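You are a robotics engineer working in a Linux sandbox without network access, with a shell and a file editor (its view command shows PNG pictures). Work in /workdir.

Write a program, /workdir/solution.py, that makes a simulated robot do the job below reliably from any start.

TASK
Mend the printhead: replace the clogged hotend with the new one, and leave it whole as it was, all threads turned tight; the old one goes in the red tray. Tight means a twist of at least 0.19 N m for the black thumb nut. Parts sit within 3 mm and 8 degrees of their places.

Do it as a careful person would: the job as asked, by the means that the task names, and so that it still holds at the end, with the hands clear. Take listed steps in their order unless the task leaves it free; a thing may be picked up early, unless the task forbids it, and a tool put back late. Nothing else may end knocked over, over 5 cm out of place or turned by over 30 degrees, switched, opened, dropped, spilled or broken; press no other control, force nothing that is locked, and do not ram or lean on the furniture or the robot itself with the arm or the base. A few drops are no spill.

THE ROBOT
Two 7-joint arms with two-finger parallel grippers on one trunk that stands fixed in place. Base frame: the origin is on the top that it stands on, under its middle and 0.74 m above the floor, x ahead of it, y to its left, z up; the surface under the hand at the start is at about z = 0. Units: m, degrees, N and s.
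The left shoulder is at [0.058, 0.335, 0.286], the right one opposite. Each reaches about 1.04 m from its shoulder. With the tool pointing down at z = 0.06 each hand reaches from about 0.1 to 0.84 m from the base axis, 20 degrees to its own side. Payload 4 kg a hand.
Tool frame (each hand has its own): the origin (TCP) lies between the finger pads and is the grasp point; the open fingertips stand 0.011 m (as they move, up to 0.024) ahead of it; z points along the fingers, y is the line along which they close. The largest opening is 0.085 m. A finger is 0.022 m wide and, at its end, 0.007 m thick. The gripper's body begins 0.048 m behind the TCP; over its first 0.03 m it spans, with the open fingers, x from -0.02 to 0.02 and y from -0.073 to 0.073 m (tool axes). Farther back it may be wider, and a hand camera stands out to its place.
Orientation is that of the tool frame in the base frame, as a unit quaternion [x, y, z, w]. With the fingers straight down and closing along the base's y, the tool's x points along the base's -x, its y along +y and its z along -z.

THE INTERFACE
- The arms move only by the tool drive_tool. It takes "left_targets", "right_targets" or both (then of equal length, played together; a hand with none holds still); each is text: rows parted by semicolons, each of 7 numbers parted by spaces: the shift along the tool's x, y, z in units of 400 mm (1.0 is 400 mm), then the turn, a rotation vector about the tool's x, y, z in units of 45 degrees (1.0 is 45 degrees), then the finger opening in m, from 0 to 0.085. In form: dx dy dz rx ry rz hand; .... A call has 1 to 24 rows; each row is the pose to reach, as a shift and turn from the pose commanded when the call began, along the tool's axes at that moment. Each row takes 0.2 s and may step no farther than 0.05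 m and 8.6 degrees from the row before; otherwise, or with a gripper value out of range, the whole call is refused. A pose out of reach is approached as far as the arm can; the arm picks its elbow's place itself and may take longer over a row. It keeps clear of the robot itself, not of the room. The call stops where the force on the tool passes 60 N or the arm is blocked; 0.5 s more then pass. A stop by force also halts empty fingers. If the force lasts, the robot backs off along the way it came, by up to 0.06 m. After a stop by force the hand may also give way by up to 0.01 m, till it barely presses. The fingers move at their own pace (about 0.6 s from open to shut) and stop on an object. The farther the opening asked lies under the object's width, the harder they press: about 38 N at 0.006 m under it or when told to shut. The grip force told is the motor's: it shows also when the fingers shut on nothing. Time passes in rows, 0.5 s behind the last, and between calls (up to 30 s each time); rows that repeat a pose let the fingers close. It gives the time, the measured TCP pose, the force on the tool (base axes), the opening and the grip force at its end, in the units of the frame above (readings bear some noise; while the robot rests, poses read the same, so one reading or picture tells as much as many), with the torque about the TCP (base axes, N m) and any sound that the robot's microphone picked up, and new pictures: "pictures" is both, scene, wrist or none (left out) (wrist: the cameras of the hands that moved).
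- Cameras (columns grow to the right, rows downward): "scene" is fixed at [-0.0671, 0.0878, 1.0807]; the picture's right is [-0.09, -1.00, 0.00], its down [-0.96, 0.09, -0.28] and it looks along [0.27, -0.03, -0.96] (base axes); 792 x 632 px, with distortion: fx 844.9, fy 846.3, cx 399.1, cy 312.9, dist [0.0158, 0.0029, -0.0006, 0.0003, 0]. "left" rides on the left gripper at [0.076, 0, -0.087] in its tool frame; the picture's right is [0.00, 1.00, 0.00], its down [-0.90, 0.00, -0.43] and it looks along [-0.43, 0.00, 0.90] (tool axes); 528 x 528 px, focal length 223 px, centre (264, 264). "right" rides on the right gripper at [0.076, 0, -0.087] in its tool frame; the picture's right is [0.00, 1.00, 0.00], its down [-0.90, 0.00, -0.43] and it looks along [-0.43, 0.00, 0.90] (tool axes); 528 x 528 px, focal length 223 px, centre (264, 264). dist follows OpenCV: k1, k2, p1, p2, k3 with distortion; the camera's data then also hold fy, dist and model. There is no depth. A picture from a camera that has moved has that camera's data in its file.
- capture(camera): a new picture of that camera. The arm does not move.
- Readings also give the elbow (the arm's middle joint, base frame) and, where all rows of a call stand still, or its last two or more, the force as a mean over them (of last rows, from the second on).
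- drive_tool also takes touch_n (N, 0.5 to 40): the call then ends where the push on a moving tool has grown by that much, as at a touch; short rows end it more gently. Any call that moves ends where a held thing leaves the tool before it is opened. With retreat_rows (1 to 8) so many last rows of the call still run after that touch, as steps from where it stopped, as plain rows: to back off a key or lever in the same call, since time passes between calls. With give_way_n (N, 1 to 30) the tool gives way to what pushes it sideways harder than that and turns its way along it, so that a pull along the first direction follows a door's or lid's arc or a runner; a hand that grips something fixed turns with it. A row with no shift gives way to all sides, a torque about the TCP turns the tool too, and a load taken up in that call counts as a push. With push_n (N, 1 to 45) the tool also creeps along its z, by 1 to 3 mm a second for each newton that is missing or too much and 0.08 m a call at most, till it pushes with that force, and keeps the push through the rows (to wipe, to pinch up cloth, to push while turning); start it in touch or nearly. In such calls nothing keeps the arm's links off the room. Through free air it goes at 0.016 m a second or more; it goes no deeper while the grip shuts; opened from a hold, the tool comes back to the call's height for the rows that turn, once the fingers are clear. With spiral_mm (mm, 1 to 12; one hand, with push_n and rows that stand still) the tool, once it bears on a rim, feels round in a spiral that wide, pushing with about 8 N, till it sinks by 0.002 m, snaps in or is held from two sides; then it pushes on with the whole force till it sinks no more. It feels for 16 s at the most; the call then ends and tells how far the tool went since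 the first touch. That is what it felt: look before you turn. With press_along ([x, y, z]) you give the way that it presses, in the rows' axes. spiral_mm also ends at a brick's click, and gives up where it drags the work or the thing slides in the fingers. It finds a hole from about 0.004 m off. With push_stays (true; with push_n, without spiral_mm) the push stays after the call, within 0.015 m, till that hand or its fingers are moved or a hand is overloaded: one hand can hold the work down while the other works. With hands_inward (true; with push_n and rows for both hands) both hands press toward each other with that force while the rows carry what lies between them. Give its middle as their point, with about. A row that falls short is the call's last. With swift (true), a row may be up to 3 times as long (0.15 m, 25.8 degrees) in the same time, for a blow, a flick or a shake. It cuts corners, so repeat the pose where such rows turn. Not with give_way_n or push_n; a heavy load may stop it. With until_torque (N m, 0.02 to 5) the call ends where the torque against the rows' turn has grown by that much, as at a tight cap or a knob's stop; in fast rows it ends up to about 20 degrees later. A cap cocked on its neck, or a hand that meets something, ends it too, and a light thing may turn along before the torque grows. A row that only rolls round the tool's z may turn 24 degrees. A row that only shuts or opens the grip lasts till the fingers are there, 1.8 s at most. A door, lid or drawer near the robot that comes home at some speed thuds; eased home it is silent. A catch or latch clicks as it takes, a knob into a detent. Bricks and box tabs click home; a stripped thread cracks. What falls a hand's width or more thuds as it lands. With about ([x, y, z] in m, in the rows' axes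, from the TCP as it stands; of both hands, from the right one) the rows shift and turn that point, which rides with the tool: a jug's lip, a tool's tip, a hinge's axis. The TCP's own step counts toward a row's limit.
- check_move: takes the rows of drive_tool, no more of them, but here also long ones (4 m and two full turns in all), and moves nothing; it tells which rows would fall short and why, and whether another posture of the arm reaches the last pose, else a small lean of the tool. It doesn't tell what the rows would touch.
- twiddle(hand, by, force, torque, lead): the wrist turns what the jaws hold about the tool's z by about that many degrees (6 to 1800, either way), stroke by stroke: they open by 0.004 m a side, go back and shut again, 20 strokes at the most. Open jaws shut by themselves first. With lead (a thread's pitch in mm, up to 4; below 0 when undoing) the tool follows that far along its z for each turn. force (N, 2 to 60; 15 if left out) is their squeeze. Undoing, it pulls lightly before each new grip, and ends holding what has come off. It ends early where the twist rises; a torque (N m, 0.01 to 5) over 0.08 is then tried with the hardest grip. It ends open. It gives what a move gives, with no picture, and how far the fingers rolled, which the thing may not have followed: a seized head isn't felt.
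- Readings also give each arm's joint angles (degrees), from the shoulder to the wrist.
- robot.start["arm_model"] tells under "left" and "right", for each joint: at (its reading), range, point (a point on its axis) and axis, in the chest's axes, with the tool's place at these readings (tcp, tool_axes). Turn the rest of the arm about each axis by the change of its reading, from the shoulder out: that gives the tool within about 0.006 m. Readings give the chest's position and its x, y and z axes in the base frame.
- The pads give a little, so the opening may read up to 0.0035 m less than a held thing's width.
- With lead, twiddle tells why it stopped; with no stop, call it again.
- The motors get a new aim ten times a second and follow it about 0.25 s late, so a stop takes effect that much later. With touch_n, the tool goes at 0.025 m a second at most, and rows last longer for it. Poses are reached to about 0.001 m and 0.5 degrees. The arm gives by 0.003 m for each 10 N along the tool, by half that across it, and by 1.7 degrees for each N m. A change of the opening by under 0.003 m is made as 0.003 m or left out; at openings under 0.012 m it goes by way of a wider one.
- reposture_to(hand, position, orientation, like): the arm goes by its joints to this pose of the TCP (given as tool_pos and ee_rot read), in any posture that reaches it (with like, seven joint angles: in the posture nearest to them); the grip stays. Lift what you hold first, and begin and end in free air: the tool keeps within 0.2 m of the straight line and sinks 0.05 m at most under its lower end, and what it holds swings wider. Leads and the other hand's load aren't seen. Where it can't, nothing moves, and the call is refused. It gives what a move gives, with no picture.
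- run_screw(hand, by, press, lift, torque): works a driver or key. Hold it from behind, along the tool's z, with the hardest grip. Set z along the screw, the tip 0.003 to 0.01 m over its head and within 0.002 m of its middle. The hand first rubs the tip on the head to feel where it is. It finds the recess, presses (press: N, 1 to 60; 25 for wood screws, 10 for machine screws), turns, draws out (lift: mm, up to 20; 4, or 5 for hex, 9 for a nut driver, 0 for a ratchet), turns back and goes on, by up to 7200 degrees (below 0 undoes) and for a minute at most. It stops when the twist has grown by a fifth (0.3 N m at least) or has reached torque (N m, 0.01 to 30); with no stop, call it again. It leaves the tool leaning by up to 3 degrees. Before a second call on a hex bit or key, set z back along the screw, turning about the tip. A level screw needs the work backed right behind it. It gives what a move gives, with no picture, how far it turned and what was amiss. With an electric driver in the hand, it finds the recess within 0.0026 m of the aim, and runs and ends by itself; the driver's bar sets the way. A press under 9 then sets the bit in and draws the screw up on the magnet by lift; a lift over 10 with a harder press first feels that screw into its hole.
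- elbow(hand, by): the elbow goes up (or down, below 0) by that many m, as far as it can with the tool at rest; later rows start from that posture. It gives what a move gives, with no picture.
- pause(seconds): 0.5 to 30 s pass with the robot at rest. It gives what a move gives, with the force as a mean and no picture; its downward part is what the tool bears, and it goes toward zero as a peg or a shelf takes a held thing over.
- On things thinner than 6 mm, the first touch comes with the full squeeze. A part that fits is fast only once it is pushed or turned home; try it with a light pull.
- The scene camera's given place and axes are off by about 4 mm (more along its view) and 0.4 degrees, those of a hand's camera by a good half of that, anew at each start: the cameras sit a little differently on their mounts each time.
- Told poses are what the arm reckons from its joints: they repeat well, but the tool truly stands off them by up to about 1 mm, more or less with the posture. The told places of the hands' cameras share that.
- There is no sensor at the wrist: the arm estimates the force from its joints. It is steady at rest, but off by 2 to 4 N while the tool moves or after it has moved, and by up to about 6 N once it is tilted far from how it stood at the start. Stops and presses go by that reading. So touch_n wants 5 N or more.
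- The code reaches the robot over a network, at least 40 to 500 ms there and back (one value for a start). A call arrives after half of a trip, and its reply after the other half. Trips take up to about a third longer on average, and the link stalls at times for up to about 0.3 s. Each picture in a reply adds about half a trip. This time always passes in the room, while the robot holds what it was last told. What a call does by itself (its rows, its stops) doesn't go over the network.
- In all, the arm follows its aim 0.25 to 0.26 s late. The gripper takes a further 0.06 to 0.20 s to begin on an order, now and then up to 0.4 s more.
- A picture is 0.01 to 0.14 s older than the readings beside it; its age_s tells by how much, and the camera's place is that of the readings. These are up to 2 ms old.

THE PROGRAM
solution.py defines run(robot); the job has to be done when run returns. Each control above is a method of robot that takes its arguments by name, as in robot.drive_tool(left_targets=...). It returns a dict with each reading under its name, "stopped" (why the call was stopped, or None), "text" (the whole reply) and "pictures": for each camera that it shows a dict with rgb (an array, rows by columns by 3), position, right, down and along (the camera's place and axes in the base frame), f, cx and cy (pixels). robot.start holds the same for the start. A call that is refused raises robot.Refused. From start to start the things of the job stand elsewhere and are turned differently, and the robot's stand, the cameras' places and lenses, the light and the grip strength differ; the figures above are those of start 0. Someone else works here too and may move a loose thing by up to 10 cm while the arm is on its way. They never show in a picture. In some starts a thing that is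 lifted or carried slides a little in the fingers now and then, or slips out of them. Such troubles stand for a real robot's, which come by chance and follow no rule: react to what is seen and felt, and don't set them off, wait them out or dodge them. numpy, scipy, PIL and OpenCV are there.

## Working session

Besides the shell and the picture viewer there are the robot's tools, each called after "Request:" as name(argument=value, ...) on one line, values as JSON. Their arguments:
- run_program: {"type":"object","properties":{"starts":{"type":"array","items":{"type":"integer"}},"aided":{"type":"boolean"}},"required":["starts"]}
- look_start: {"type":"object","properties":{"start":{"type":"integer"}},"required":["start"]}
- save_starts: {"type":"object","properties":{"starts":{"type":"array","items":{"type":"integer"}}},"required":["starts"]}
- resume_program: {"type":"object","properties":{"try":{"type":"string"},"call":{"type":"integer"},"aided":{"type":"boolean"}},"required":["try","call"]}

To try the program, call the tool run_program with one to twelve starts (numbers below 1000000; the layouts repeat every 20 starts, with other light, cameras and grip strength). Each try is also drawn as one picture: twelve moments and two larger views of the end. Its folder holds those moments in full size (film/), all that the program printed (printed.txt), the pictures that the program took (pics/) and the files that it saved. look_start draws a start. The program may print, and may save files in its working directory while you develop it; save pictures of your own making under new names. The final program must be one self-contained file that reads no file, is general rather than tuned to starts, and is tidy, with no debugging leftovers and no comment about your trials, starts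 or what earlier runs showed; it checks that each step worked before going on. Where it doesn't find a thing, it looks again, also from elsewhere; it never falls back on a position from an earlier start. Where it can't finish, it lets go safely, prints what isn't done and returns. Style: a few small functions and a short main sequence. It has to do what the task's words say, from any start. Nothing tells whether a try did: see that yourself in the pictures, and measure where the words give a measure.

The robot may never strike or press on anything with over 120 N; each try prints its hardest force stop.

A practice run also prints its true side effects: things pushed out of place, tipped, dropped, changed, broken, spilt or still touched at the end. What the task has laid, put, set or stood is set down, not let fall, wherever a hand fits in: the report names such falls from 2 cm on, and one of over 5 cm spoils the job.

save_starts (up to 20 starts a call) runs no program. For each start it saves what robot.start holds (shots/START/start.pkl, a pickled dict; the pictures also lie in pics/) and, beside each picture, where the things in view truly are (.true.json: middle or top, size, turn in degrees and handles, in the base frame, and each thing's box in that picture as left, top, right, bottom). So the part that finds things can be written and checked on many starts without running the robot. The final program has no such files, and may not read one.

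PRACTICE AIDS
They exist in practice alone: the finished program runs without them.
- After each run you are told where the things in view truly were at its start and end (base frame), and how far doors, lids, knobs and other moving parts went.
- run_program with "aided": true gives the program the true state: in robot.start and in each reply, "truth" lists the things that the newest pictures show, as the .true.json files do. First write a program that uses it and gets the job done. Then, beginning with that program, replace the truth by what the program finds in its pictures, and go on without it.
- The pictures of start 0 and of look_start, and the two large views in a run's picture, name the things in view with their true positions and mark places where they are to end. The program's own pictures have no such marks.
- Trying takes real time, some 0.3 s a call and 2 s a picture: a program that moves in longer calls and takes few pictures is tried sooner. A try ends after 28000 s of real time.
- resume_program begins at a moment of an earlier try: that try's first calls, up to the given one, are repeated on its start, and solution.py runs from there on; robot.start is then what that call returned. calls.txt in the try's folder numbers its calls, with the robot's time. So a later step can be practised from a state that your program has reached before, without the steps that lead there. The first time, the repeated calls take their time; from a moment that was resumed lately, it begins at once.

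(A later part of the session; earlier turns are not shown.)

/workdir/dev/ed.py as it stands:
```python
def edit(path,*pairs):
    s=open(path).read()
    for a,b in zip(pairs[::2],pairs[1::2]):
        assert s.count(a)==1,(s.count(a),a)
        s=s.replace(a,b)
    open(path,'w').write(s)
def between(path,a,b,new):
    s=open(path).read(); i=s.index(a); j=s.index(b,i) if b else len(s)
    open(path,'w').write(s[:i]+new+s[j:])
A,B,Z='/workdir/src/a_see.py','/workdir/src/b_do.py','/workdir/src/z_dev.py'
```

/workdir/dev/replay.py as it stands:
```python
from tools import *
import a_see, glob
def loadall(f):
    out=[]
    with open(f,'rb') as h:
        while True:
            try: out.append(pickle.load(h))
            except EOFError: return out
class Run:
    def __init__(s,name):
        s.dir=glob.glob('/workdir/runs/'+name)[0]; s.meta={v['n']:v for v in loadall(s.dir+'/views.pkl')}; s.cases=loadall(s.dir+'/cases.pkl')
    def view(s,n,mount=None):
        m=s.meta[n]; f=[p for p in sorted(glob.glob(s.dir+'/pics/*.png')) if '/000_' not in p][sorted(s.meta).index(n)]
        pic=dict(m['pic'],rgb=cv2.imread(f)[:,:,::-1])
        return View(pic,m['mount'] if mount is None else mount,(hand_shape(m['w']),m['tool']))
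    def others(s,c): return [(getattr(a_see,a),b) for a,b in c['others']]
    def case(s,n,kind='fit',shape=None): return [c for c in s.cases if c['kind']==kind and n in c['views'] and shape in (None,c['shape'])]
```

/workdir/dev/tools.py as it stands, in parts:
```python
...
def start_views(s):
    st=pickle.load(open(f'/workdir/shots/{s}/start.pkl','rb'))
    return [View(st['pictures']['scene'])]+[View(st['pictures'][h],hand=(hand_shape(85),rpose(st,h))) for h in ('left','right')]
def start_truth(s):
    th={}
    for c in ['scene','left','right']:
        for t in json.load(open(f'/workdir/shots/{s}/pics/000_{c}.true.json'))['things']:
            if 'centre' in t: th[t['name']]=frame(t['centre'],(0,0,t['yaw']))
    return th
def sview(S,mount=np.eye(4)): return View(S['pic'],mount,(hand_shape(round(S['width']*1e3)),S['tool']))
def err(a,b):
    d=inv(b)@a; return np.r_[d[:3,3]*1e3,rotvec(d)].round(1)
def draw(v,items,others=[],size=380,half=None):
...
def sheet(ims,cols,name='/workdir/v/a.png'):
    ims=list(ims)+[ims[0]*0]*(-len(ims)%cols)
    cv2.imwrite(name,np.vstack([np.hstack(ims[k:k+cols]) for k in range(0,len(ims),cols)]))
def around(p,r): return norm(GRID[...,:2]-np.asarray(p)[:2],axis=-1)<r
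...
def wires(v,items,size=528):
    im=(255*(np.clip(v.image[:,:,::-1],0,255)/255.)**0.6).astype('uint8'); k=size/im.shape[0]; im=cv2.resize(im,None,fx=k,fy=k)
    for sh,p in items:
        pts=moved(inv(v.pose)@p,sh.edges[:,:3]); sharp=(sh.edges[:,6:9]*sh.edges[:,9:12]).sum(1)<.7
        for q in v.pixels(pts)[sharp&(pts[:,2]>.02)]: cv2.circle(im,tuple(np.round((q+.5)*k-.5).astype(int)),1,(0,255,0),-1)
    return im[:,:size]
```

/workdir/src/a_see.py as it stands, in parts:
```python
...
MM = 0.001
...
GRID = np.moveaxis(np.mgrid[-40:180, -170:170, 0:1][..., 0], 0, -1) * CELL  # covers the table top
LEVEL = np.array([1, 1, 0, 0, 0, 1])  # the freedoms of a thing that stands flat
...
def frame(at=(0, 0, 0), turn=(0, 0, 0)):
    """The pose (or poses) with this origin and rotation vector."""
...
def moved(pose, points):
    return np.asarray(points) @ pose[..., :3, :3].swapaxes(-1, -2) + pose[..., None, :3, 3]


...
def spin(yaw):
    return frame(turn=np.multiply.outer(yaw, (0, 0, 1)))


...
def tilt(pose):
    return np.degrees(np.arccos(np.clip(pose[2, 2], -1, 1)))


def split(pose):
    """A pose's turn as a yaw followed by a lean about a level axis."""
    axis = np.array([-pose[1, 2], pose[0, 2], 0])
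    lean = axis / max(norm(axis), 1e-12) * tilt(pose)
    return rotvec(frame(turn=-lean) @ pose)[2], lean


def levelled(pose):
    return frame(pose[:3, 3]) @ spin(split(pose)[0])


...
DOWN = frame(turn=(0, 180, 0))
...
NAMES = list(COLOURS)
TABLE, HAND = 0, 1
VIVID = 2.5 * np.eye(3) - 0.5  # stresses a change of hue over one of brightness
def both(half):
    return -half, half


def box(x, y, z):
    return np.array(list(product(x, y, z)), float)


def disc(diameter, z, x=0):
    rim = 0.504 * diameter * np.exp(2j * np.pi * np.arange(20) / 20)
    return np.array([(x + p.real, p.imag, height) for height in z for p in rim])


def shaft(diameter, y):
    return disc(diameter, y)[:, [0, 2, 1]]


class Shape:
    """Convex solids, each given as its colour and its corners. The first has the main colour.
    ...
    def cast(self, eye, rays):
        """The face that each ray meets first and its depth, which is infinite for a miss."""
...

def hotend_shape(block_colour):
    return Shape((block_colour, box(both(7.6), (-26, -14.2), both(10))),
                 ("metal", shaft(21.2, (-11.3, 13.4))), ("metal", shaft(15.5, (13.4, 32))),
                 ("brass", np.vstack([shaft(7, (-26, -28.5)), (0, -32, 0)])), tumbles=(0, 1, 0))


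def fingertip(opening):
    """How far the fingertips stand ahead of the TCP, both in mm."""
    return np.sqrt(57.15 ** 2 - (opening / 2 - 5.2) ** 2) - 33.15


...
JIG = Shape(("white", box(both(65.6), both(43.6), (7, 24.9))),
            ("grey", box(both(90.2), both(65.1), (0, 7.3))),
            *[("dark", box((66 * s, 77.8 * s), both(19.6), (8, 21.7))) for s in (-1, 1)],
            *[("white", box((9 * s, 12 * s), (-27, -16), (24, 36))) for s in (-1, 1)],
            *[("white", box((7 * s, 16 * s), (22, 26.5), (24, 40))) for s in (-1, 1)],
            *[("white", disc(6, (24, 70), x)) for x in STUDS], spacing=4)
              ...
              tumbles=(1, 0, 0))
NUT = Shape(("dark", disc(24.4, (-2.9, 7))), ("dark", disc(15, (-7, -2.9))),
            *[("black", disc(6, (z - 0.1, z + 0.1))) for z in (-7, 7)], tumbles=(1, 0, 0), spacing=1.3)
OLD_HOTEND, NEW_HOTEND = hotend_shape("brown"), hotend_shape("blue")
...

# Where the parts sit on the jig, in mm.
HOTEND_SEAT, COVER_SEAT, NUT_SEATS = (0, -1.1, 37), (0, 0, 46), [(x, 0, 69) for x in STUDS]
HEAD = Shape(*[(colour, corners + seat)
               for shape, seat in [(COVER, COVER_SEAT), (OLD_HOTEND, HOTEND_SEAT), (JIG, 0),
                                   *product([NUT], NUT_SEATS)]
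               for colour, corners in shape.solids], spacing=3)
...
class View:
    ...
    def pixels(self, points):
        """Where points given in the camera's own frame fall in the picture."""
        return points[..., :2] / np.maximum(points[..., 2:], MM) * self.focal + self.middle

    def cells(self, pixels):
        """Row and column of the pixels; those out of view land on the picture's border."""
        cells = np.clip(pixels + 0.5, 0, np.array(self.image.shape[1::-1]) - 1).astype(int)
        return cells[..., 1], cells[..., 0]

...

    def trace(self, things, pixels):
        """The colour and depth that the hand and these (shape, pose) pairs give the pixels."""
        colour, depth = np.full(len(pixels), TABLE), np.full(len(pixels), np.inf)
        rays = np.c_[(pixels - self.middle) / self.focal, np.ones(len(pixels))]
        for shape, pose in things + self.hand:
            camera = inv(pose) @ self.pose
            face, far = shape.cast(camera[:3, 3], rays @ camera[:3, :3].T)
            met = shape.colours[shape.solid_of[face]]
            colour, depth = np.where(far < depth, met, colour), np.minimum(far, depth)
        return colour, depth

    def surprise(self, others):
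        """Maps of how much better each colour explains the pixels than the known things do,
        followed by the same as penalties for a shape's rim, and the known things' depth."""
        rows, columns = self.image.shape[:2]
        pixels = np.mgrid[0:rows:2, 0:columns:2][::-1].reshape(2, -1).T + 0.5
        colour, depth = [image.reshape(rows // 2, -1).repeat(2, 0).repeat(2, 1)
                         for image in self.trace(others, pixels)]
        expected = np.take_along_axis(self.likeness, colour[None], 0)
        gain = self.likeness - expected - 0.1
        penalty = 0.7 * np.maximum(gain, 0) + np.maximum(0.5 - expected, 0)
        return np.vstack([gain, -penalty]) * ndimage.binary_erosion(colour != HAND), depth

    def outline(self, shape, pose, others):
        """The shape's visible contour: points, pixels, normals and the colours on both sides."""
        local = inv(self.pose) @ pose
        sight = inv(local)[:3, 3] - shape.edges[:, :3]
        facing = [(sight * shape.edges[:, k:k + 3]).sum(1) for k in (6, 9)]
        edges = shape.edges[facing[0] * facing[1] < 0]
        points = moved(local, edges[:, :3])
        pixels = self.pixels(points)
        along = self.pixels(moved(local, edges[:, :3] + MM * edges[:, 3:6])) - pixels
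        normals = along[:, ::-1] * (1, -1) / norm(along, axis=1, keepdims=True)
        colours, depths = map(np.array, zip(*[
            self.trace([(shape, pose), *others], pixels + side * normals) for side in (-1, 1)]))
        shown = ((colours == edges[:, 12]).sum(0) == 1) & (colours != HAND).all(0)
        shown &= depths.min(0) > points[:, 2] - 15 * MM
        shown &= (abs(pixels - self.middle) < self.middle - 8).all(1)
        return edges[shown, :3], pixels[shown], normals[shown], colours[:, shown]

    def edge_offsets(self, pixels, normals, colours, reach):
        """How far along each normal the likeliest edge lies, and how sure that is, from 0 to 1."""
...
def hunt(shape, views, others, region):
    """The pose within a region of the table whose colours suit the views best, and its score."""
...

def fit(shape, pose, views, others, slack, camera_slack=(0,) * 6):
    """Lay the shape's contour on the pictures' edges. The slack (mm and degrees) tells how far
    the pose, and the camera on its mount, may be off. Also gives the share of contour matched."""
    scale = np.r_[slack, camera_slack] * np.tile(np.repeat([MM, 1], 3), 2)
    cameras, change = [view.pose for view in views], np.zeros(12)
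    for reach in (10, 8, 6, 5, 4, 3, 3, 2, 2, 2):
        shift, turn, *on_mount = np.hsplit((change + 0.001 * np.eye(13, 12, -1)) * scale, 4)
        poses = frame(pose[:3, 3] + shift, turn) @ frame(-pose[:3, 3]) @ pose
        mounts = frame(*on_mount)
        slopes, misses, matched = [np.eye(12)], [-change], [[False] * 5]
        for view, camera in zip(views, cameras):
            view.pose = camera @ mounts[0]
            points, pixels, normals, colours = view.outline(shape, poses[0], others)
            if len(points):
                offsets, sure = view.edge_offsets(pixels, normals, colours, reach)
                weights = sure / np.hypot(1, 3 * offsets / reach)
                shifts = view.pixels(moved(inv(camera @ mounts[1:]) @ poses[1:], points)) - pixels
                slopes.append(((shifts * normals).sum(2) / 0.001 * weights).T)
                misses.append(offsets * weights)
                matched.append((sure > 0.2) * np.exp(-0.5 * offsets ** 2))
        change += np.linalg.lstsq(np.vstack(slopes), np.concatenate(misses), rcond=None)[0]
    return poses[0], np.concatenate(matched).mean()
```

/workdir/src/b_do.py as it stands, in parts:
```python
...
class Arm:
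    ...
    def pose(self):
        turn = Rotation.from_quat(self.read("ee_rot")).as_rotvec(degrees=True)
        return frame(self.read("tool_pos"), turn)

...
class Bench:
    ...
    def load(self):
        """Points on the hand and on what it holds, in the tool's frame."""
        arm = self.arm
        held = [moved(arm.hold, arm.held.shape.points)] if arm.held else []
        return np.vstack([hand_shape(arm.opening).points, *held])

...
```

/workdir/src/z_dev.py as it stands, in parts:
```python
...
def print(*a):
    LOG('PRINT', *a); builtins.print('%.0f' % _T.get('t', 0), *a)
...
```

View /workdir/v/a.png

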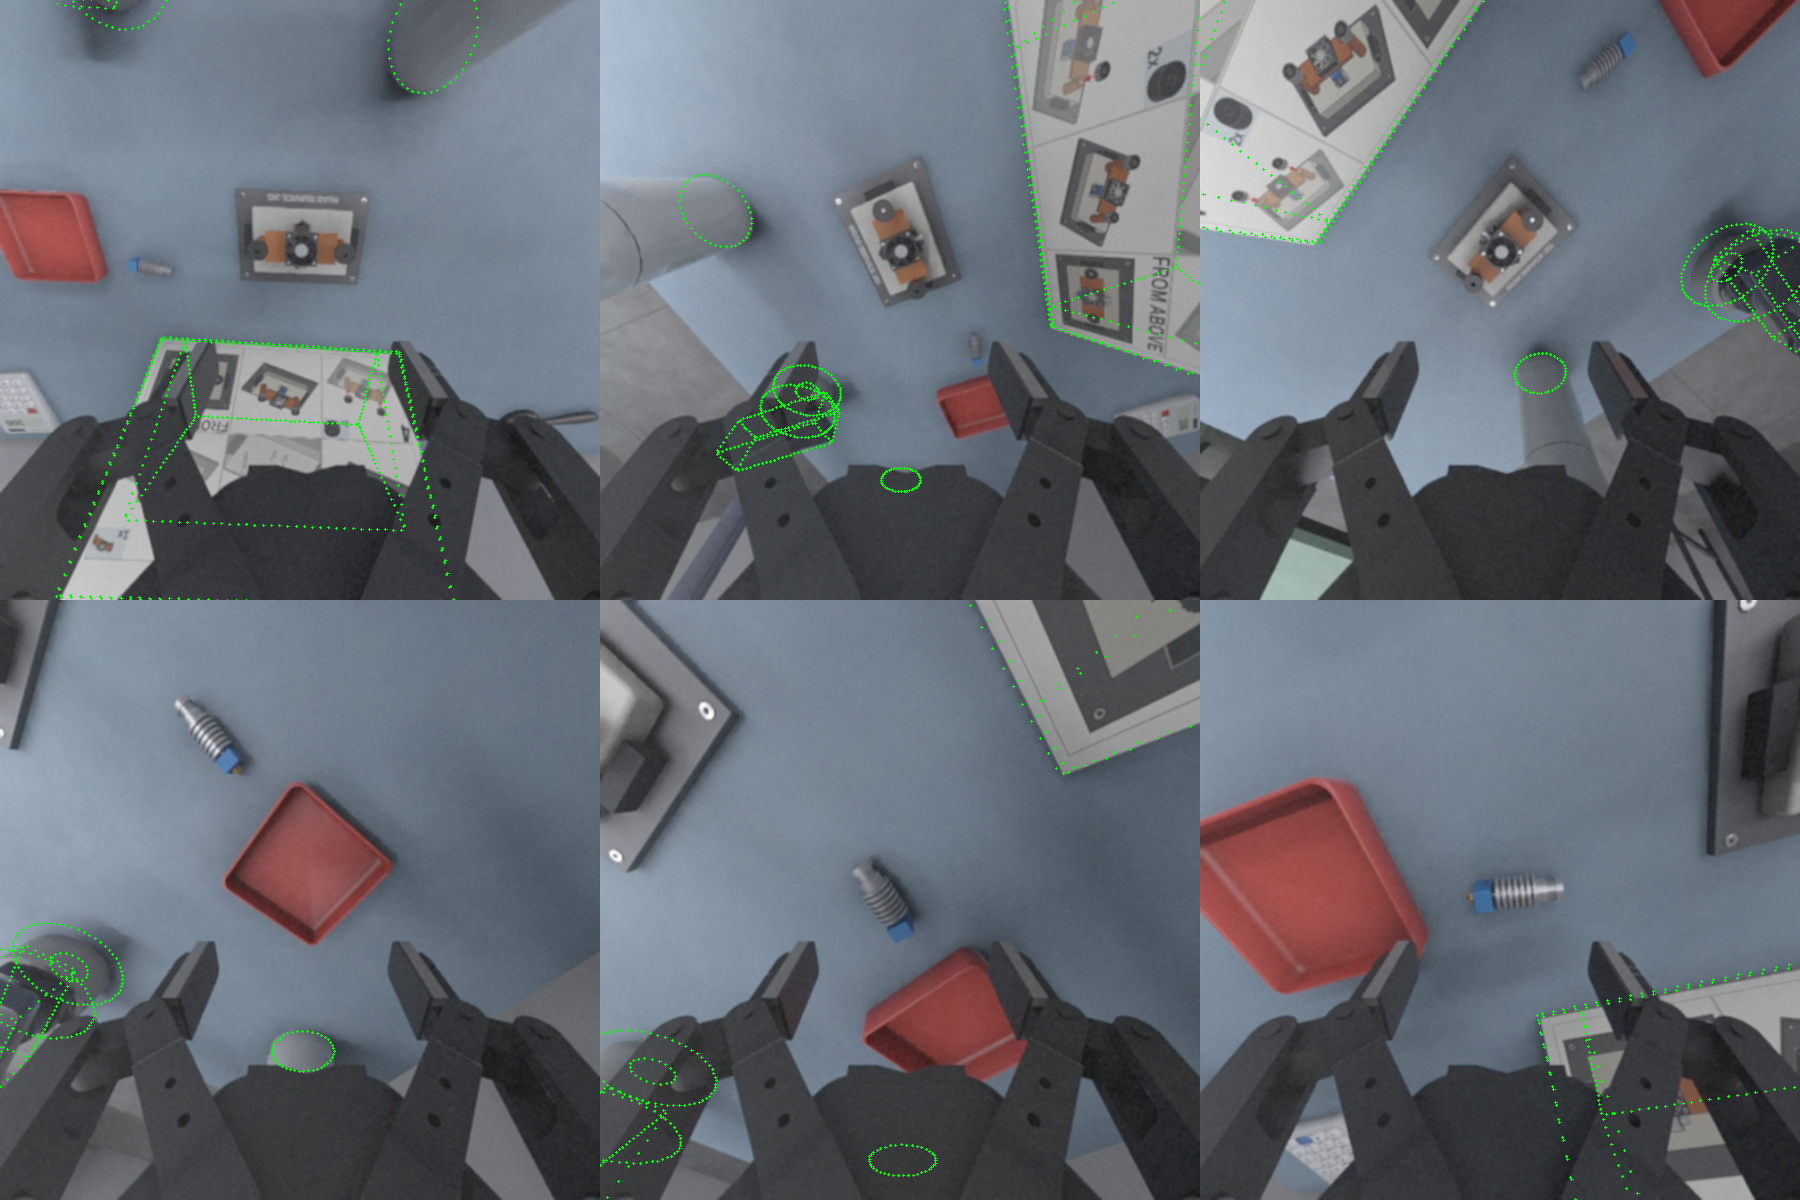

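```bash
cd /workdir/dev && cat > t9.py <<'E'
from replay import *
ROB=Shape(("hand",disc(130,(0,25))),("hand",box((-110,70),both(25),(50,110))),("hand",disc(45,(0,400))),("hand",disc(45,(400,800))),*[("hand",disc(95,(0,330))+(58,y,0)) for y in (-335,335)],spacing=8)
ims=[]
for s in (2,3,6,17,7,11,19,12):
    v=start_views(s)[0]; print(s,v.pose[:3,3])
    im=(255*(np.clip(v.image[:,:,::-1],0,255)/255.)**0.6).astype('uint8')
    pts=moved(inv(v.pose),ROB.edges[:,:3]); sharp=(ROB.edges[:,6:9]*ROB.edges[:,9:12]).sum(1)<.7
    for q in v.pixels(pts)[sharp&(pts[:,2]>.02)]: cv2.circle(im,tuple(np.round(q).astype(int)),1,(0,255,0),-1)
    ims.append(cv2.resize(im,(500,400),interpolation=cv2.INTER_AREA))
sheet(ims,4)
E
python3 t9.py
```

```text
2 [ 0.   -0.36  0.86]
3 [ 0.06 -0.33  0.95]
6 [-0.08 -0.36  0.82]
17 [-0.63 -0.01  0.93]
7 [0.09 0.74 0.76]
11 [-0.03  0.01  1.07]
19 [-0.12 -0.37  0.82]
12 [ 0.23 -0.73  0.44]
```

View /workdir/v/a.png

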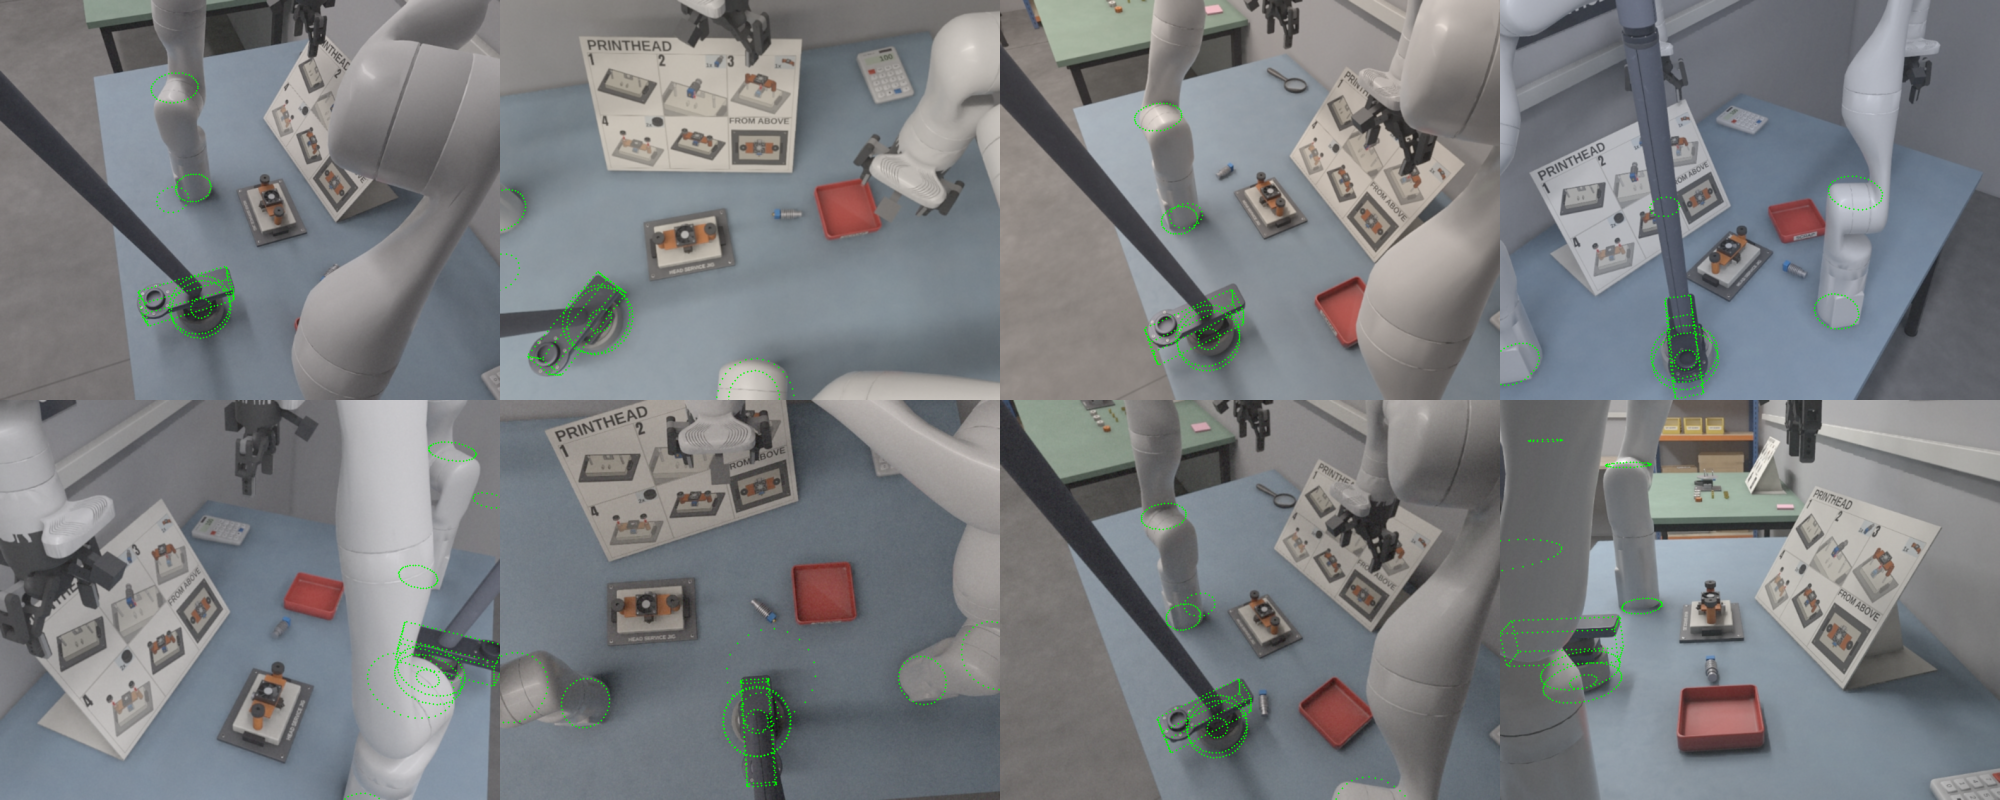

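```bash
cd /workdir/dev && python3 - <<'E'
from ed import *
edit(A,'''
# Where the parts sit on the jig''','''LEAFLET = Shape(("white", np.vstack([box(both(210), (-96, -92), [0]),
                                     box(both(210), (43, 47), [265])])),
                ("white", np.vstack([box(both(170), (-92, 96), [0]), box(both(170), [20], [210])])),
                spacing=10)

# Where the parts sit on the jig''','''("dark", disc(24.4, (-2.9, 7))), ("dark", disc(15, (-7, -2.9))),
            *[("black", disc(6, (z - 0.1, z + 0.1))) for z in (-7, 7)], tumbles=(1, 0, 0), spacing=1.3)''',
'''("dark", disc(24.4, (-3, 7))), ("dark", disc(14, (-7, -3))),
            *[("black", disc(6, (z - 0.1, z + 0.1))) for z in (-7, 7)],
            tumbles=(1, 0, 0), spacing=1.3)''')
E
cat > t10.py <<'E'
from tools import *
for s in range(20):
    V=start_views(s); T=start_truth(s); t=time.time()
    h,hs=hunt(HEAD,V,[],GRID[...,0]>0)
    p,sc=hunt(LEAFLET,V,[(HEAD,h)],around(h[:3,3],.5)); q,m=fit(LEAFLET,p,V,[(HEAD,h)],(20,20,0,0,0,5))
    print(s,'head %.2f'%hs,err(h,T['fan cover'])[[0,1,5]],'leaf %.2f'%sc,err(p,T['leaflet'])[[0,1,5]],'%.2f'%m,err(q,T['leaflet'])[[0,1,5]],'%.1f'%(time.time()-t))
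E
python3 t10.py
```

```text
0 head 0.53 [  10.4    3.6 -178.3] leaf 0.69 [11.1  9.2  0.1] 0.42 [15.8  4.5  0.9] 8.7
1 head 0.70 [ -0.9  -1.6 177.6] leaf 0.39 [-6.3  8.  -3.7] 0.43 [-3.   3.  -1.9] 6.0
2 head 0.79 [ -0.3   1.4 176.9] leaf 0.52 [-5.7  5.2 -1.7] 0.48 [-0.2  2.9  0.1] 5.7
3 head 0.90 [  -3.8   -1.  -174.9] leaf 0.51 [8.1 0.9 7.3] 0.53 [-5.2  0.9  1.1] 5.0
4 head 0.79 [-1.  -2.  -3.5] leaf 0.51 [ 2.1 -2.3  1. ] 0.47 [ 0.5 -2.8  0.2] 5.4
5 head 0.73 [   2.5   -1.  -178.5] leaf 0.44 [13.5 -0.9 -8.7] 0.41 [ 9.2  2.8 -1.1] 5.5
6 head 0.66 [-5.3  0.2 -0.1] leaf 0.57 [-2.  11.  -1.8] 0.46 [-3.1 -0.2  0.5] 5.5
7 head 0.70 [-0.7  1.5  5.8] leaf 0.59 [2.8 5.4 3. ] 0.30 [-3.2  3.4 -0.5] 5.4
8 head 0.65 [ 2.4 -2.5  3.6] leaf 0.56 [-7.7  7.1 -1.6] 0.44 [0.3 2.7 0.3] 5.3
9 head 0.87 [-1.3  0.3 -6.6] leaf 0.44 [-9.6 15.5 15.7] 0.17 [-7.5 17.5 12.3] 5.6
10 head 0.72 [-0.4  5.5  3.3] leaf 0.42 [ 5.6  8.5 -2.7] 0.26 [-0.7  6.9 -2.1] 5.0
11 head 0.87 [  0.7   2.3 179.6] leaf 0.65 [ 2.9  1.2 -1. ] 0.54 [-0.1  0.5 -0.5] 5.4
12 head 0.48 [ -4.1  -0.7 176.6] leaf 0.47 [18.7 17.2  9. ] 0.21 [ 8.1 10.9  5.8] 5.7
13 head 0.83 [ 0.2  1.3 -0.6] leaf 0.50 [-3.6  3.8  0.8] 0.46 [-1.2  3.1 -0.2] 5.6
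14 head 0.84 [-1.2  3.1  1.6] leaf 0.58 [-6.   9.   0.5] 0.42 [0.7 1.2 0.2] 5.6
15 head 0.83 [ -0.1  -0.8 179.3] leaf 0.55 [ 7.4 -0.8  1.6] 0.31 [3.4 1.6 1.3] 6.1
16 head 0.95 [  -1.1   -1.1 -178.6] leaf 0.64 [-6.9  3.2 -2.7] 0.58 [-2.9  1.3 -0.7] 5.8
17 head 0.30 [   8.7   -1.9 -179.1] leaf 0.17 [-5.4 -2.  -0.2] 0.31 [-4.8  1.4 -0.9] 4.9
18 head 0.70 [-4.5 -4.2  1.2] leaf 0.30 [15.9  3.3  0.2] 0.27 [22.3 -3.7  0.4] 5.1
19 head 0.77 [   0.8    0.6 -177.8] leaf 0.50 [-7.  -0.6  0.4] 0.45 [-2.2  0.1  0.1] 5.1
```

```bash
cd /workdir/dev && grep twid ../runs/010_start1/log.txt | tail -5 | sed 's/ j \[[^]]*\]//' | cut -c1-220; grep -n "twiddle" ../runs/010_start1/calls.txt | tail -3; python3 - <<'E'
from ed import *
between(A,'def fit(shape',None,'''def fit(shape, pose, views, others, slack, camera_slack=(0,) * 6):
    """Lay the shape's contour on the pictures' edges. The slack (mm and degrees) tells how far
    the pose, and the camera on its mount, may be off; blur may also swell the contour a little.
    Gives the pose and the share of the contour that was matched."""
    scale = np.r_[slack, camera_slack] * np.tile(np.repeat([MM, 1], 3), 2)
    cameras, change = [view.pose for view in views], np.zeros(12)
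    for reach in (10, 8, 6, 5, 4, 3, 3, 2, 2, 2):
        shift, turn, *on_mount = np.hsplit((change + 0.001 * np.eye(13, 12, -1)) * scale, 4)
        poses = frame(pose[:3, 3] + shift, turn) @ frame(-pose[:3, 3]) @ pose
        mounts = frame(*on_mount)
        slopes, misses, matched = [np.eye(13)], [-change, [0]], [[False] * 5]
        for view, camera in zip(views, cameras):
            view.pose = camera @ mounts[0]
            points, pixels, normals, colours = view.outline(shape, poses[0], others)
            if len(points):
                offsets, sure = view.edge_offsets(pixels, normals, colours, reach)
                weights = sure / np.hypot(1, 3 * offsets / reach)
                shifts = view.pixels(moved(inv(camera @ mounts[1:]) @ poses[1:], points)) - pixels
                slopes.append(np.c_[((shifts * normals).sum(2) / 0.001 * weights).T, SWELL * weights])
                misses.append(offsets * weights)
                matched.append((sure > 0.2) * np.exp(-0.5 * offsets ** 2))
        change += np.linalg.lstsq(np.vstack(slopes), np.concatenate(misses), rcond=None)[0][:12]
    return poses[0], np.concatenate(matched).mean()


SWELL = 0.5


def misfits(shape, poses, view, others):
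    """For each pose, how much of the picture around it is unexplained by evenly shaded faces."""
    corners = view.pixels(moved(inv(view.pose) @ poses, shape.points)).reshape(-1, 2)
    window = cv2.fillConvexPoly(np.zeros(view.image.shape[:2]), cv2.convexHull(np.int32(corners)), 1)
    pixels = np.argwhere(ndimage.binary_dilation(window, iterations=2))[:, ::-1]
    colour, depth = view.trace(others, pixels)
    tones = np.log(view.image[view.cells(pixels)] + 8) @ VIVID * (colour != HAND)[:, None]
    for pose in poses:
        face, far = view.cast(shape, pose, pixels)
        patches = np.where(far < depth, len(NAMES) + face, colour)
        sums = np.array([np.bincount(patches, tone) for tone in tones.T])
        yield (tones ** 2).sum() - (sums ** 2 / np.bincount(patches).clip(1)).sum()


def likeliest(shape, fits, views, others, handicaps=1):
    """Of several (pose, match) pairs, the one whose faces suit the pictures best."""
    poses = np.array([pose for pose, _ in fits])
    total = np.sum([list(misfits(shape, poses, view, others)) for view in views], axis=0)
    return fits[np.argmin(total * handicaps)]


def measure(shape, pose, views, others):
    """Fit a loose part whichever way up it lies; in doubt it is taken to lie flat."""
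    def fits(start, angles, lean):
        return [fit(shape, start @ frame(turn=np.multiply(shape.tumbles, angle)), views, others,
                    (4, 4, 4, lean, lean, 15)) for angle in angles]

    best = likeliest(shape, fits(pose, range(0, 360, 45), 15), views, others)
    upright = best[0] @ frame(turn=np.multiply(shape.tumbles, 180 * (tilt(best[0]) > 90)))
    return likeliest(shape, [best, *fits(levelled(upright), (0, 180), 0)], views, others,
                     (1.03, 1, 1))
''')
between(A,'    def trace(self','    def surprise','''    def cast(self, shape, pose, pixels):
        camera = inv(pose) @ self.pose
        rays = np.c_[(pixels - self.middle) / self.focal, np.ones(len(pixels))]
        return shape.cast(camera[:3, 3], rays @ camera[:3, :3].T)

    def trace(self, things, pixels):
        """The colour and depth that the hand and these (shape, pose) pairs give the pixels."""
        colour, depth = np.full(len(pixels), TABLE), np.full(len(pixels), np.inf)
        for shape, pose in things + self.hand:
            face, far = self.cast(shape, pose, pixels)
            colour = np.where(far < depth, shape.colours[shape.solid_of[face]], colour)
            depth = np.minimum(far, depth)
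        return colour, depth

''')
edit(A,'''        """The shape's visible contour: points, pixels, normals and the colours on both sides."""''',
'''        """The visible contour: points, pixels, outward normals, and colours inside and outside."""''',
'''        return edges[shown, :3], pixels''','''        inward = colours[1] == edges[:, 12]
        normals[inward], colours[:, inward] = -normals[inward], colours[::-1, inward]
        return edges[shown, :3], pixels''',
'''            *[("dark", box((66 * s''','''            ("grey", box(both(51), (-59, -51), (7.3, 7.4))),  # the lettering along its front
            *[("dark", box((66 * s''')
E
cat > t11.py <<'E'
from replay import *
for name,ns in (('010_start1',None),('010_start6',None),('010_start7',None),('010_start9',None)):
    r=Run(name); c=[c for c in r.cases if c['kind']=='fit' and c['shape']=='HEAD'][0]; T=start_truth(int(name[9:]))['fan cover']
    V=[r.view(n) for n in c['views']]; q,m=fit(HEAD,c['pose'],V,[],5*LEVEL,(3,3,3,.3,.3,.3))
    P=q@spin([0,180]); s=np.array([list(misfits(HEAD,P,v,[])) for v in V]); k=int(abs(err(q,T)[5])>90); print(name,'%.2f'%m,k,s[:,1-k]/s[:,k],s.sum(0)[1-k]/s.sum(0)[k])
for f in sorted(glob.glob('/workdir/runs/007*/shots.pkl')):
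    S=pickle.load(open(f,'rb')); T=start_truth(int(f.split('start')[1].split('/')[0]))['fan cover']; T[2,3]=0
    V=[sview(x) for x in S[1:4]]; q,m=fit(HEAD,T@spin(180),V,[],5*LEVEL,(3,3,3,.3,.3,.3)); P=q@spin([0,180]); s=np.array([list(misfits(HEAD,P,v,[])) for v in V]);k=1
    print(f[14:26],'%.2f'%m,s[:,1-k]/s[:,k],s.sum(0)[1-k]/s.sum(0)[k])
sheet([wires(v,[(JIG,P[1])],1056)[200:700,280:780] for v in V],3)
E
python3 t11.py
```

```text
 972.9    #180 twid l 1 by=60 [196.7 -13.8  85.9] F [-2 -1  1] w36.0 g0 fingers rolled: 1.0 strokes: 2 stopped: the twist at the wrist rose to the torque asked for
1068.9    #200 twid l 1 by=1800 [271.1 -86.2  90. ] F [-3 -2  0] w37.2 g0 fingers rolled: 820.0 strokes: 6
1140.7    #201 twid l 1 by=1800 [271.2 -85.9  87. ] F [-1 -1 -1] w37.2 g0 fingers rolled: 900.0 strokes: 6
1178.0    #202 twid l 1 by=1800 [270.9 -86.3  85.9] F [-3 -2  0] w36.8 g0 fingers rolled: 245.0 strokes: 4 stopped: the twist at the wrist rose to the torque asked for
1189.5    #203 twid l 1 by=60 [270.8 -86.5  85.9] F [-2 -2  1] w36.0 g0 fingers rolled: 2.0 strokes: 2 stopped: the twist at the wrist rose to the torque asked for
201:201 1140.7 s twiddle
202:202 1178.0 s twiddle
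203:203 1189.5 s twiddle
010_start1 0.87 0 [1.04 1.15 1.19] 1.1030818230966135
010_start6 0.85 1 [1.03 1.   1.16] 1.0491268040030615
010_start7 0.87 1 [1.05 1.02 1.19] 1.065614896010488
010_start9 0.85 0 [1.04 1.04 1.16] 1.0737004452139352
007_start1/s 0.85 [1.14 1.14 1.03] 1.0849694896395974
007_start13/ 0.85 [1.14 1.02 1.06] 1.0655471253333817
007_start15/ 0.85 [1.11 1.02 1.14] 1.0748385790057178
007_start17/ 0.87 [1.17 1.15 1.01] 1.0841926901733814
007_start19/ 0.87 [1.12 1.01 1.03] 1.0427413316889025
007_start4/s 0.86 [1.17 1.03 1.02] 1.0643267404469046
007_start6/s 0.86 [1.14 0.99 1.02] 1.0354638970281422
007_start9/s 0.84 [1.15 1.03 1.03] 1.0624357689928126
```

View /workdir/v/a.png

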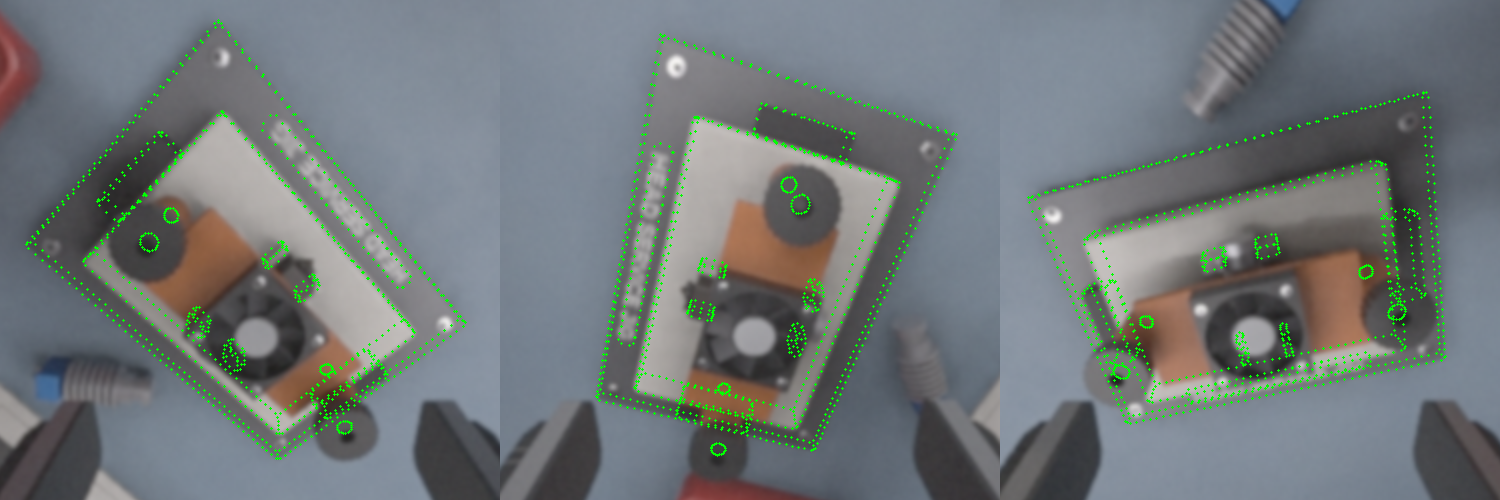

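```bash
cd /workdir/dev && cat > t12.py <<'E'
from replay import *
JT={1:(233.35,-49.5,-45),6:(280,250,-90),9:(304.06,120.21,-135)}
def hot(c,big):
    if not big: return hotend_shape(c)
    return Shape((c, box(both(8), (-26, -14), both(10))),("metal", shaft(21.8, (-11.5, 13.5))), ("metal", shaft(15.9, (13.5, 22))),("metal", shaft(12, (22, 28))),("metal", shaft(15.9, (28, 32))),("brass", np.vstack([shaft(7, (-26, -28.5)), (0, -32, 0)])), tumbles=(0, 1, 0))
C=[]
for s in JT:
    r=Run('010_start%d'%s)
    for c in r.cases:
        if c['kind']=='fit' and c['shape']=='JIG' and len(c['views'])==1:
            n=c['views'][0]; p=r.case(n)[0]; t=min((t for t in r.meta[n]['truth'] if 'centre' in t),key=lambda t:norm(t['centre']-p['pose'][:3,3]))
            if t['tilt']%180 in range(20,160): continue
            C.append((s,r.view(n),p,c,t,r.others(p),r.others(c)[:-1]))
for big,swell,zs in ((0,0,0),(0,0.5,0),(0,0.5,2),(1,0.5,2),(1,0,2),(1,0.25,1)):
    a_see.SWELL=swell; E={}
    for s,v,p,c,t,o1,o2 in C:
        sh=hot('blue',big) if p['shape']=='NEW_HOTEND' else getattr(a_see,p['shape'])
        q,m=fit(sh,p['pose'],[v],o1,p['slack']); j,mj=fit(JIG,c['pose'],[v],o2+[(sh,q)],(2,2,zs,0,0,2))
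        J=frame((JT[s][0]*MM,JT[s][1]*MM,0),(0,0,JT[s][2]))
        E.setdefault((s,p['shape']),[]).append(np.r_[((inv(j)@q)[:3,3]-moved(inv(J),[t['centre']])[0])*1e3,m,mj,j[2,3]*1e3])
    print(big,swell,zs)
    for k,e in E.items():
        if 'HOT' in k[1] or not big: print('   ',k,len(e),np.mean(e,0),np.std(e,0)[:3])
E
python3 t12.py
```

```text
0 0 0
    (1, 'NEW_HOTEND') 2 [ 0.03 -0.63  1.05  0.78  0.87 -0.  ] [0.45 0.1  0.3 ]
    (1, 'COVER') 2 [ 0.78 -0.02  0.22  0.83  0.84 -0.  ] [0.17 0.21 0.36]
    (1, 'NUT') 4 [ 0.52  0.03 -0.14  0.85  0.73 -0.  ] [0.22 0.24 0.29]
    (6, 'NEW_HOTEND') 4 [ 0.01 -1.12  1.3   0.74  0.84 -0.  ] [0.34 0.22 0.12]
    (9, 'NEW_HOTEND') 12 [-0.05  0.53  2.16  0.7   0.72 -0.  ] [0.26 1.55 0.47]
0 0.5 0
    (1, 'NEW_HOTEND') 2 [ 0.04 -0.8   1.46  0.77  0.86 -0.  ] [0.44 0.18 0.41]
    (1, 'COVER') 2 [ 0.86 -0.03  0.39  0.84  0.84 -0.  ] [0.13 0.23 0.41]
    (1, 'NUT') 4 [ 0.53  0.15 -0.01  0.85  0.74 -0.  ] [0.23 0.16 0.44]
    (6, 'NEW_HOTEND') 4 [ 0.   -1.35  1.42  0.74  0.81 -0.  ] [0.33 0.57 0.2 ]
    (9, 'NEW_HOTEND') 12 [-0.01  0.14  2.18  0.7   0.71 -0.  ] [0.26 1.6  0.41]
0 0.5 2
    (1, 'NEW_HOTEND') 2 [ 0.04 -0.68  1.27  0.77  0.84  0.19] [0.45 0.24 0.5 ]
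    (1, 'COVER') 2 [ 0.74  0.02 -0.4   0.84  0.84  0.79] [0.11 0.22 0.48]
    (1, 'NUT') 4 [ 0.58 -0.16 -0.65  0.85  0.73  0.63] [0.33 0.42 0.52]
    (6, 'NEW_HOTEND') 4 [ 0.01 -1.05  1.11  0.74  0.85  0.32] [0.34 0.18 0.64]
    (9, 'NEW_HOTEND') 12 [-0.02  0.36  2.03  0.7   0.7   0.15] [0.3  1.34 0.57]
1 0.5 2
    (1, 'NEW_HOTEND') 2 [ 0.01 -0.43  0.76  0.71  0.84  0.19] [0.38 0.26 0.52]
    (6, 'NEW_HOTEND') 4 [-0.01 -0.66  0.56  0.69  0.85  0.31] [0.35 0.19 0.67]
    (9, 'NEW_HOTEND') 12 [-0.04  0.46  1.75  0.69  0.7   0.14] [0.31 1.23 0.65]
1 0 2
    (1, 'NEW_HOTEND') 2 [-0.   -0.32  0.5   0.74  0.86 -0.12] [0.35 0.21 0.44]
    (6, 'NEW_HOTEND') 4 [-0.01 -0.34 -0.04  0.72  0.87  0.1 ] [0.34 0.2  0.59]
    (9, 'NEW_HOTEND') 12 [-0.03  0.49  1.16  0.71  0.72  0.08] [0.26 1.22 0.61]
1 0.25 1
    (1, 'NEW_HOTEND') 2 [ 0.01 -0.45  0.77  0.71  0.85  0.04] [0.38 0.25 0.47]
    (6, 'NEW_HOTEND') 4 [-0.01 -0.6   0.44  0.7   0.86  0.18] [0.35 0.22 0.57]
    (9, 'NEW_HOTEND') 12 [-0.03  0.46  1.54  0.7   0.72  0.11] [0.28 1.3  0.53]
```

```bash
cd /workdir/dev && python3 - <<'E'
from ed import *
edit(A,"np.c_[((shifts * normals).sum(2) / 0.001 * weights).T, SWELL * weights]","((shifts * normals).sum(2) / 0.001 * weights).T",
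"[np.eye(13)], [-change, [0]]","[np.eye(12)], [-change]","rcond=None)[0][:12]","rcond=None)[0]","SWELL = 0.5\n\n\n","",
'''may be off; blur may also swell the contour a little.
    Gives the pose and the share of the contour that was matched."""''','''may be off. Also gives the share of contour matched."""''',
'''        inward = colours[1] == edges[:, 12]
        normals[inward], colours[:, inward] = -normals[inward], colours[::-1, inward]
''','','''"""The visible contour: points, pixels, outward normals, and colours inside and outside."""''','''"""The shape's visible contour: points, pixels, normals and the colours on both sides."""''')
between(A,'def hotend_shape','def fingertip','''def hotend_shape(block_colour):
    return Shape((block_colour, box(both(7.9), (-26, -14), both(10))),
                 ("metal", shaft(21.7, (-11.5, 13.5))), ("metal", shaft(15.8, (13.5, 22))),
                 ("metal", shaft(12, (22, 28))), ("metal", shaft(15.8, (28, 32))),
                 ("brass", np.vstack([shaft(7, (-26, -28.5)), (0, -32, 0)])), tumbles=(0, 1, 0))


''')
E
cat > t13.py <<'E'
from replay import *
ims=[]
for name,n in (('010_start9',158),('010_start9',247),('010_start6',248)):
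    r=Run(name); v=r.view(n); p,c=r.case(n)[:2]; sh=getattr(a_see,p['shape'])
    q,m=fit(sh,p['pose'],[v],r.others(p),p['slack']); o=r.others(c)[:-1]; j,mj=fit(JIG,c['pose'],[v],o+[(sh,q)],(2,2,1,0,0,2))
    ims.append(draw(v,[(sh,q),(JIG,j)],o+[(sh,q),(JIG,j)],660,135))
sheet(ims,3)
E
python3 t13.py
```

```text
(no output)
```

View /workdir/v/a.png

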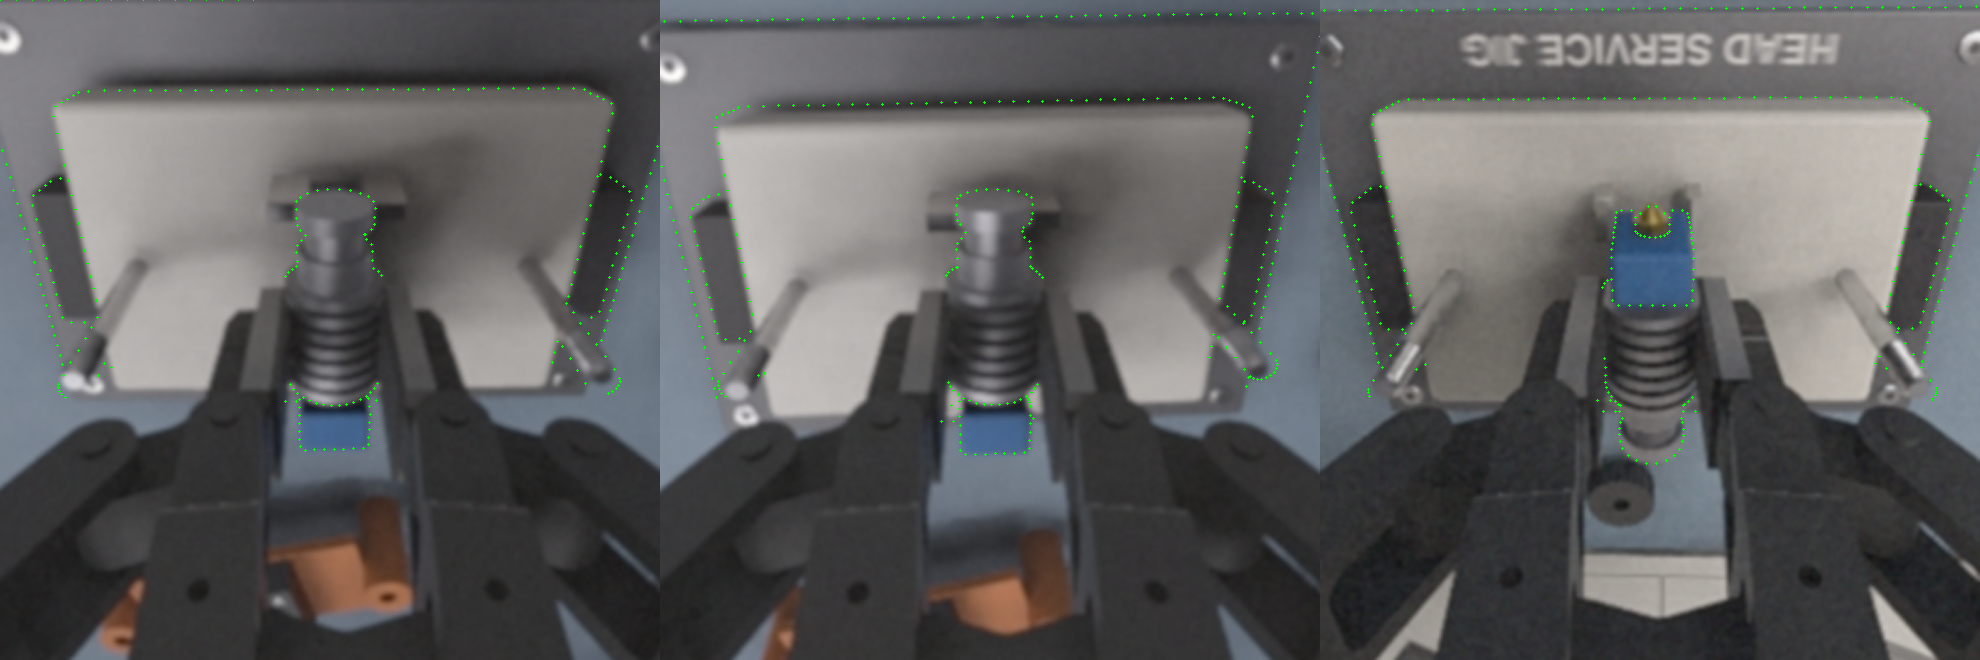

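```bash
cd /workdir/dev && cat > t13.py <<'E'
from replay import *
ims=[]
def resid(v,sh,p,o,size=950,box_=(100,100,430,380)):
    im=(255*(np.clip(v.image[:,:,::-1],0,255)/255.)**0.65).astype('uint8'); x0,y0,x1,y1=box_; k=size/(x1-x0)
    im=cv2.resize(im[y0:y1,x0:x1],None,fx=k,fy=k,interpolation=cv2.INTER_CUBIC)
    pts,px,nr,col=v.outline(sh,p,o); off,sure=v.edge_offsets(px,nr,col,4)
    f=lambda q: tuple(np.round((q-(x0,y0)+.5)*k-.5).astype(int))
    for q,n,d,s in zip(px,nr,off,sure):
        cv2.circle(im,f(q),1,(0,255,0),-1); cv2.circle(im,f(q+n*d),1+int(s>.4),(0,0,255) if s>.2 else (255,0,0),-1)
    return im
for name,n in (('010_start9',158),('010_start9',247)):
    r=Run(name); v=r.view(n); p,c=r.case(n)[:2]; sh=getattr(a_see,p['shape'])
    q,m=fit(sh,p['pose'],[v],r.others(p),p['slack']); o=r.others(c)[:-1]; j,mj=fit(JIG,c['pose'],[v],o+[(sh,q)],(2,2,1,0,0,2)); print(j[:3,3]*1e3,mj)
    j2,mj=fit(JIG,c['pose'],[v],o+[(sh,q)],(2,2,2,2,2,2)); print(err(j2,j),mj,err(r.meta[n]['mount'],np.eye(4)),tilt(r.meta[n]['tool']@DOWN))
    ims.append(resid(v,JIG,j,o+[(sh,q)]))
sheet(ims,2)
E
python3 t13.py
```

```text
[301.68 121.74   0.02] 0.7177066198608751
[ 0.   0.   0.   0.1  0.1 -0. ] 0.7197500335194724 [-2.5  0.4  1.7  0.4 -0.   0. ] 2.189330702863146
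[303.43 120.05   0.07] 0.6137615763288371
[-0.3 -0.  -0.2 -0.4 -0.7 -0.1] 0.625900630093337 [-2.5  0.4  1.7  0.4 -0.   0. ] 3.9001752182259897
```

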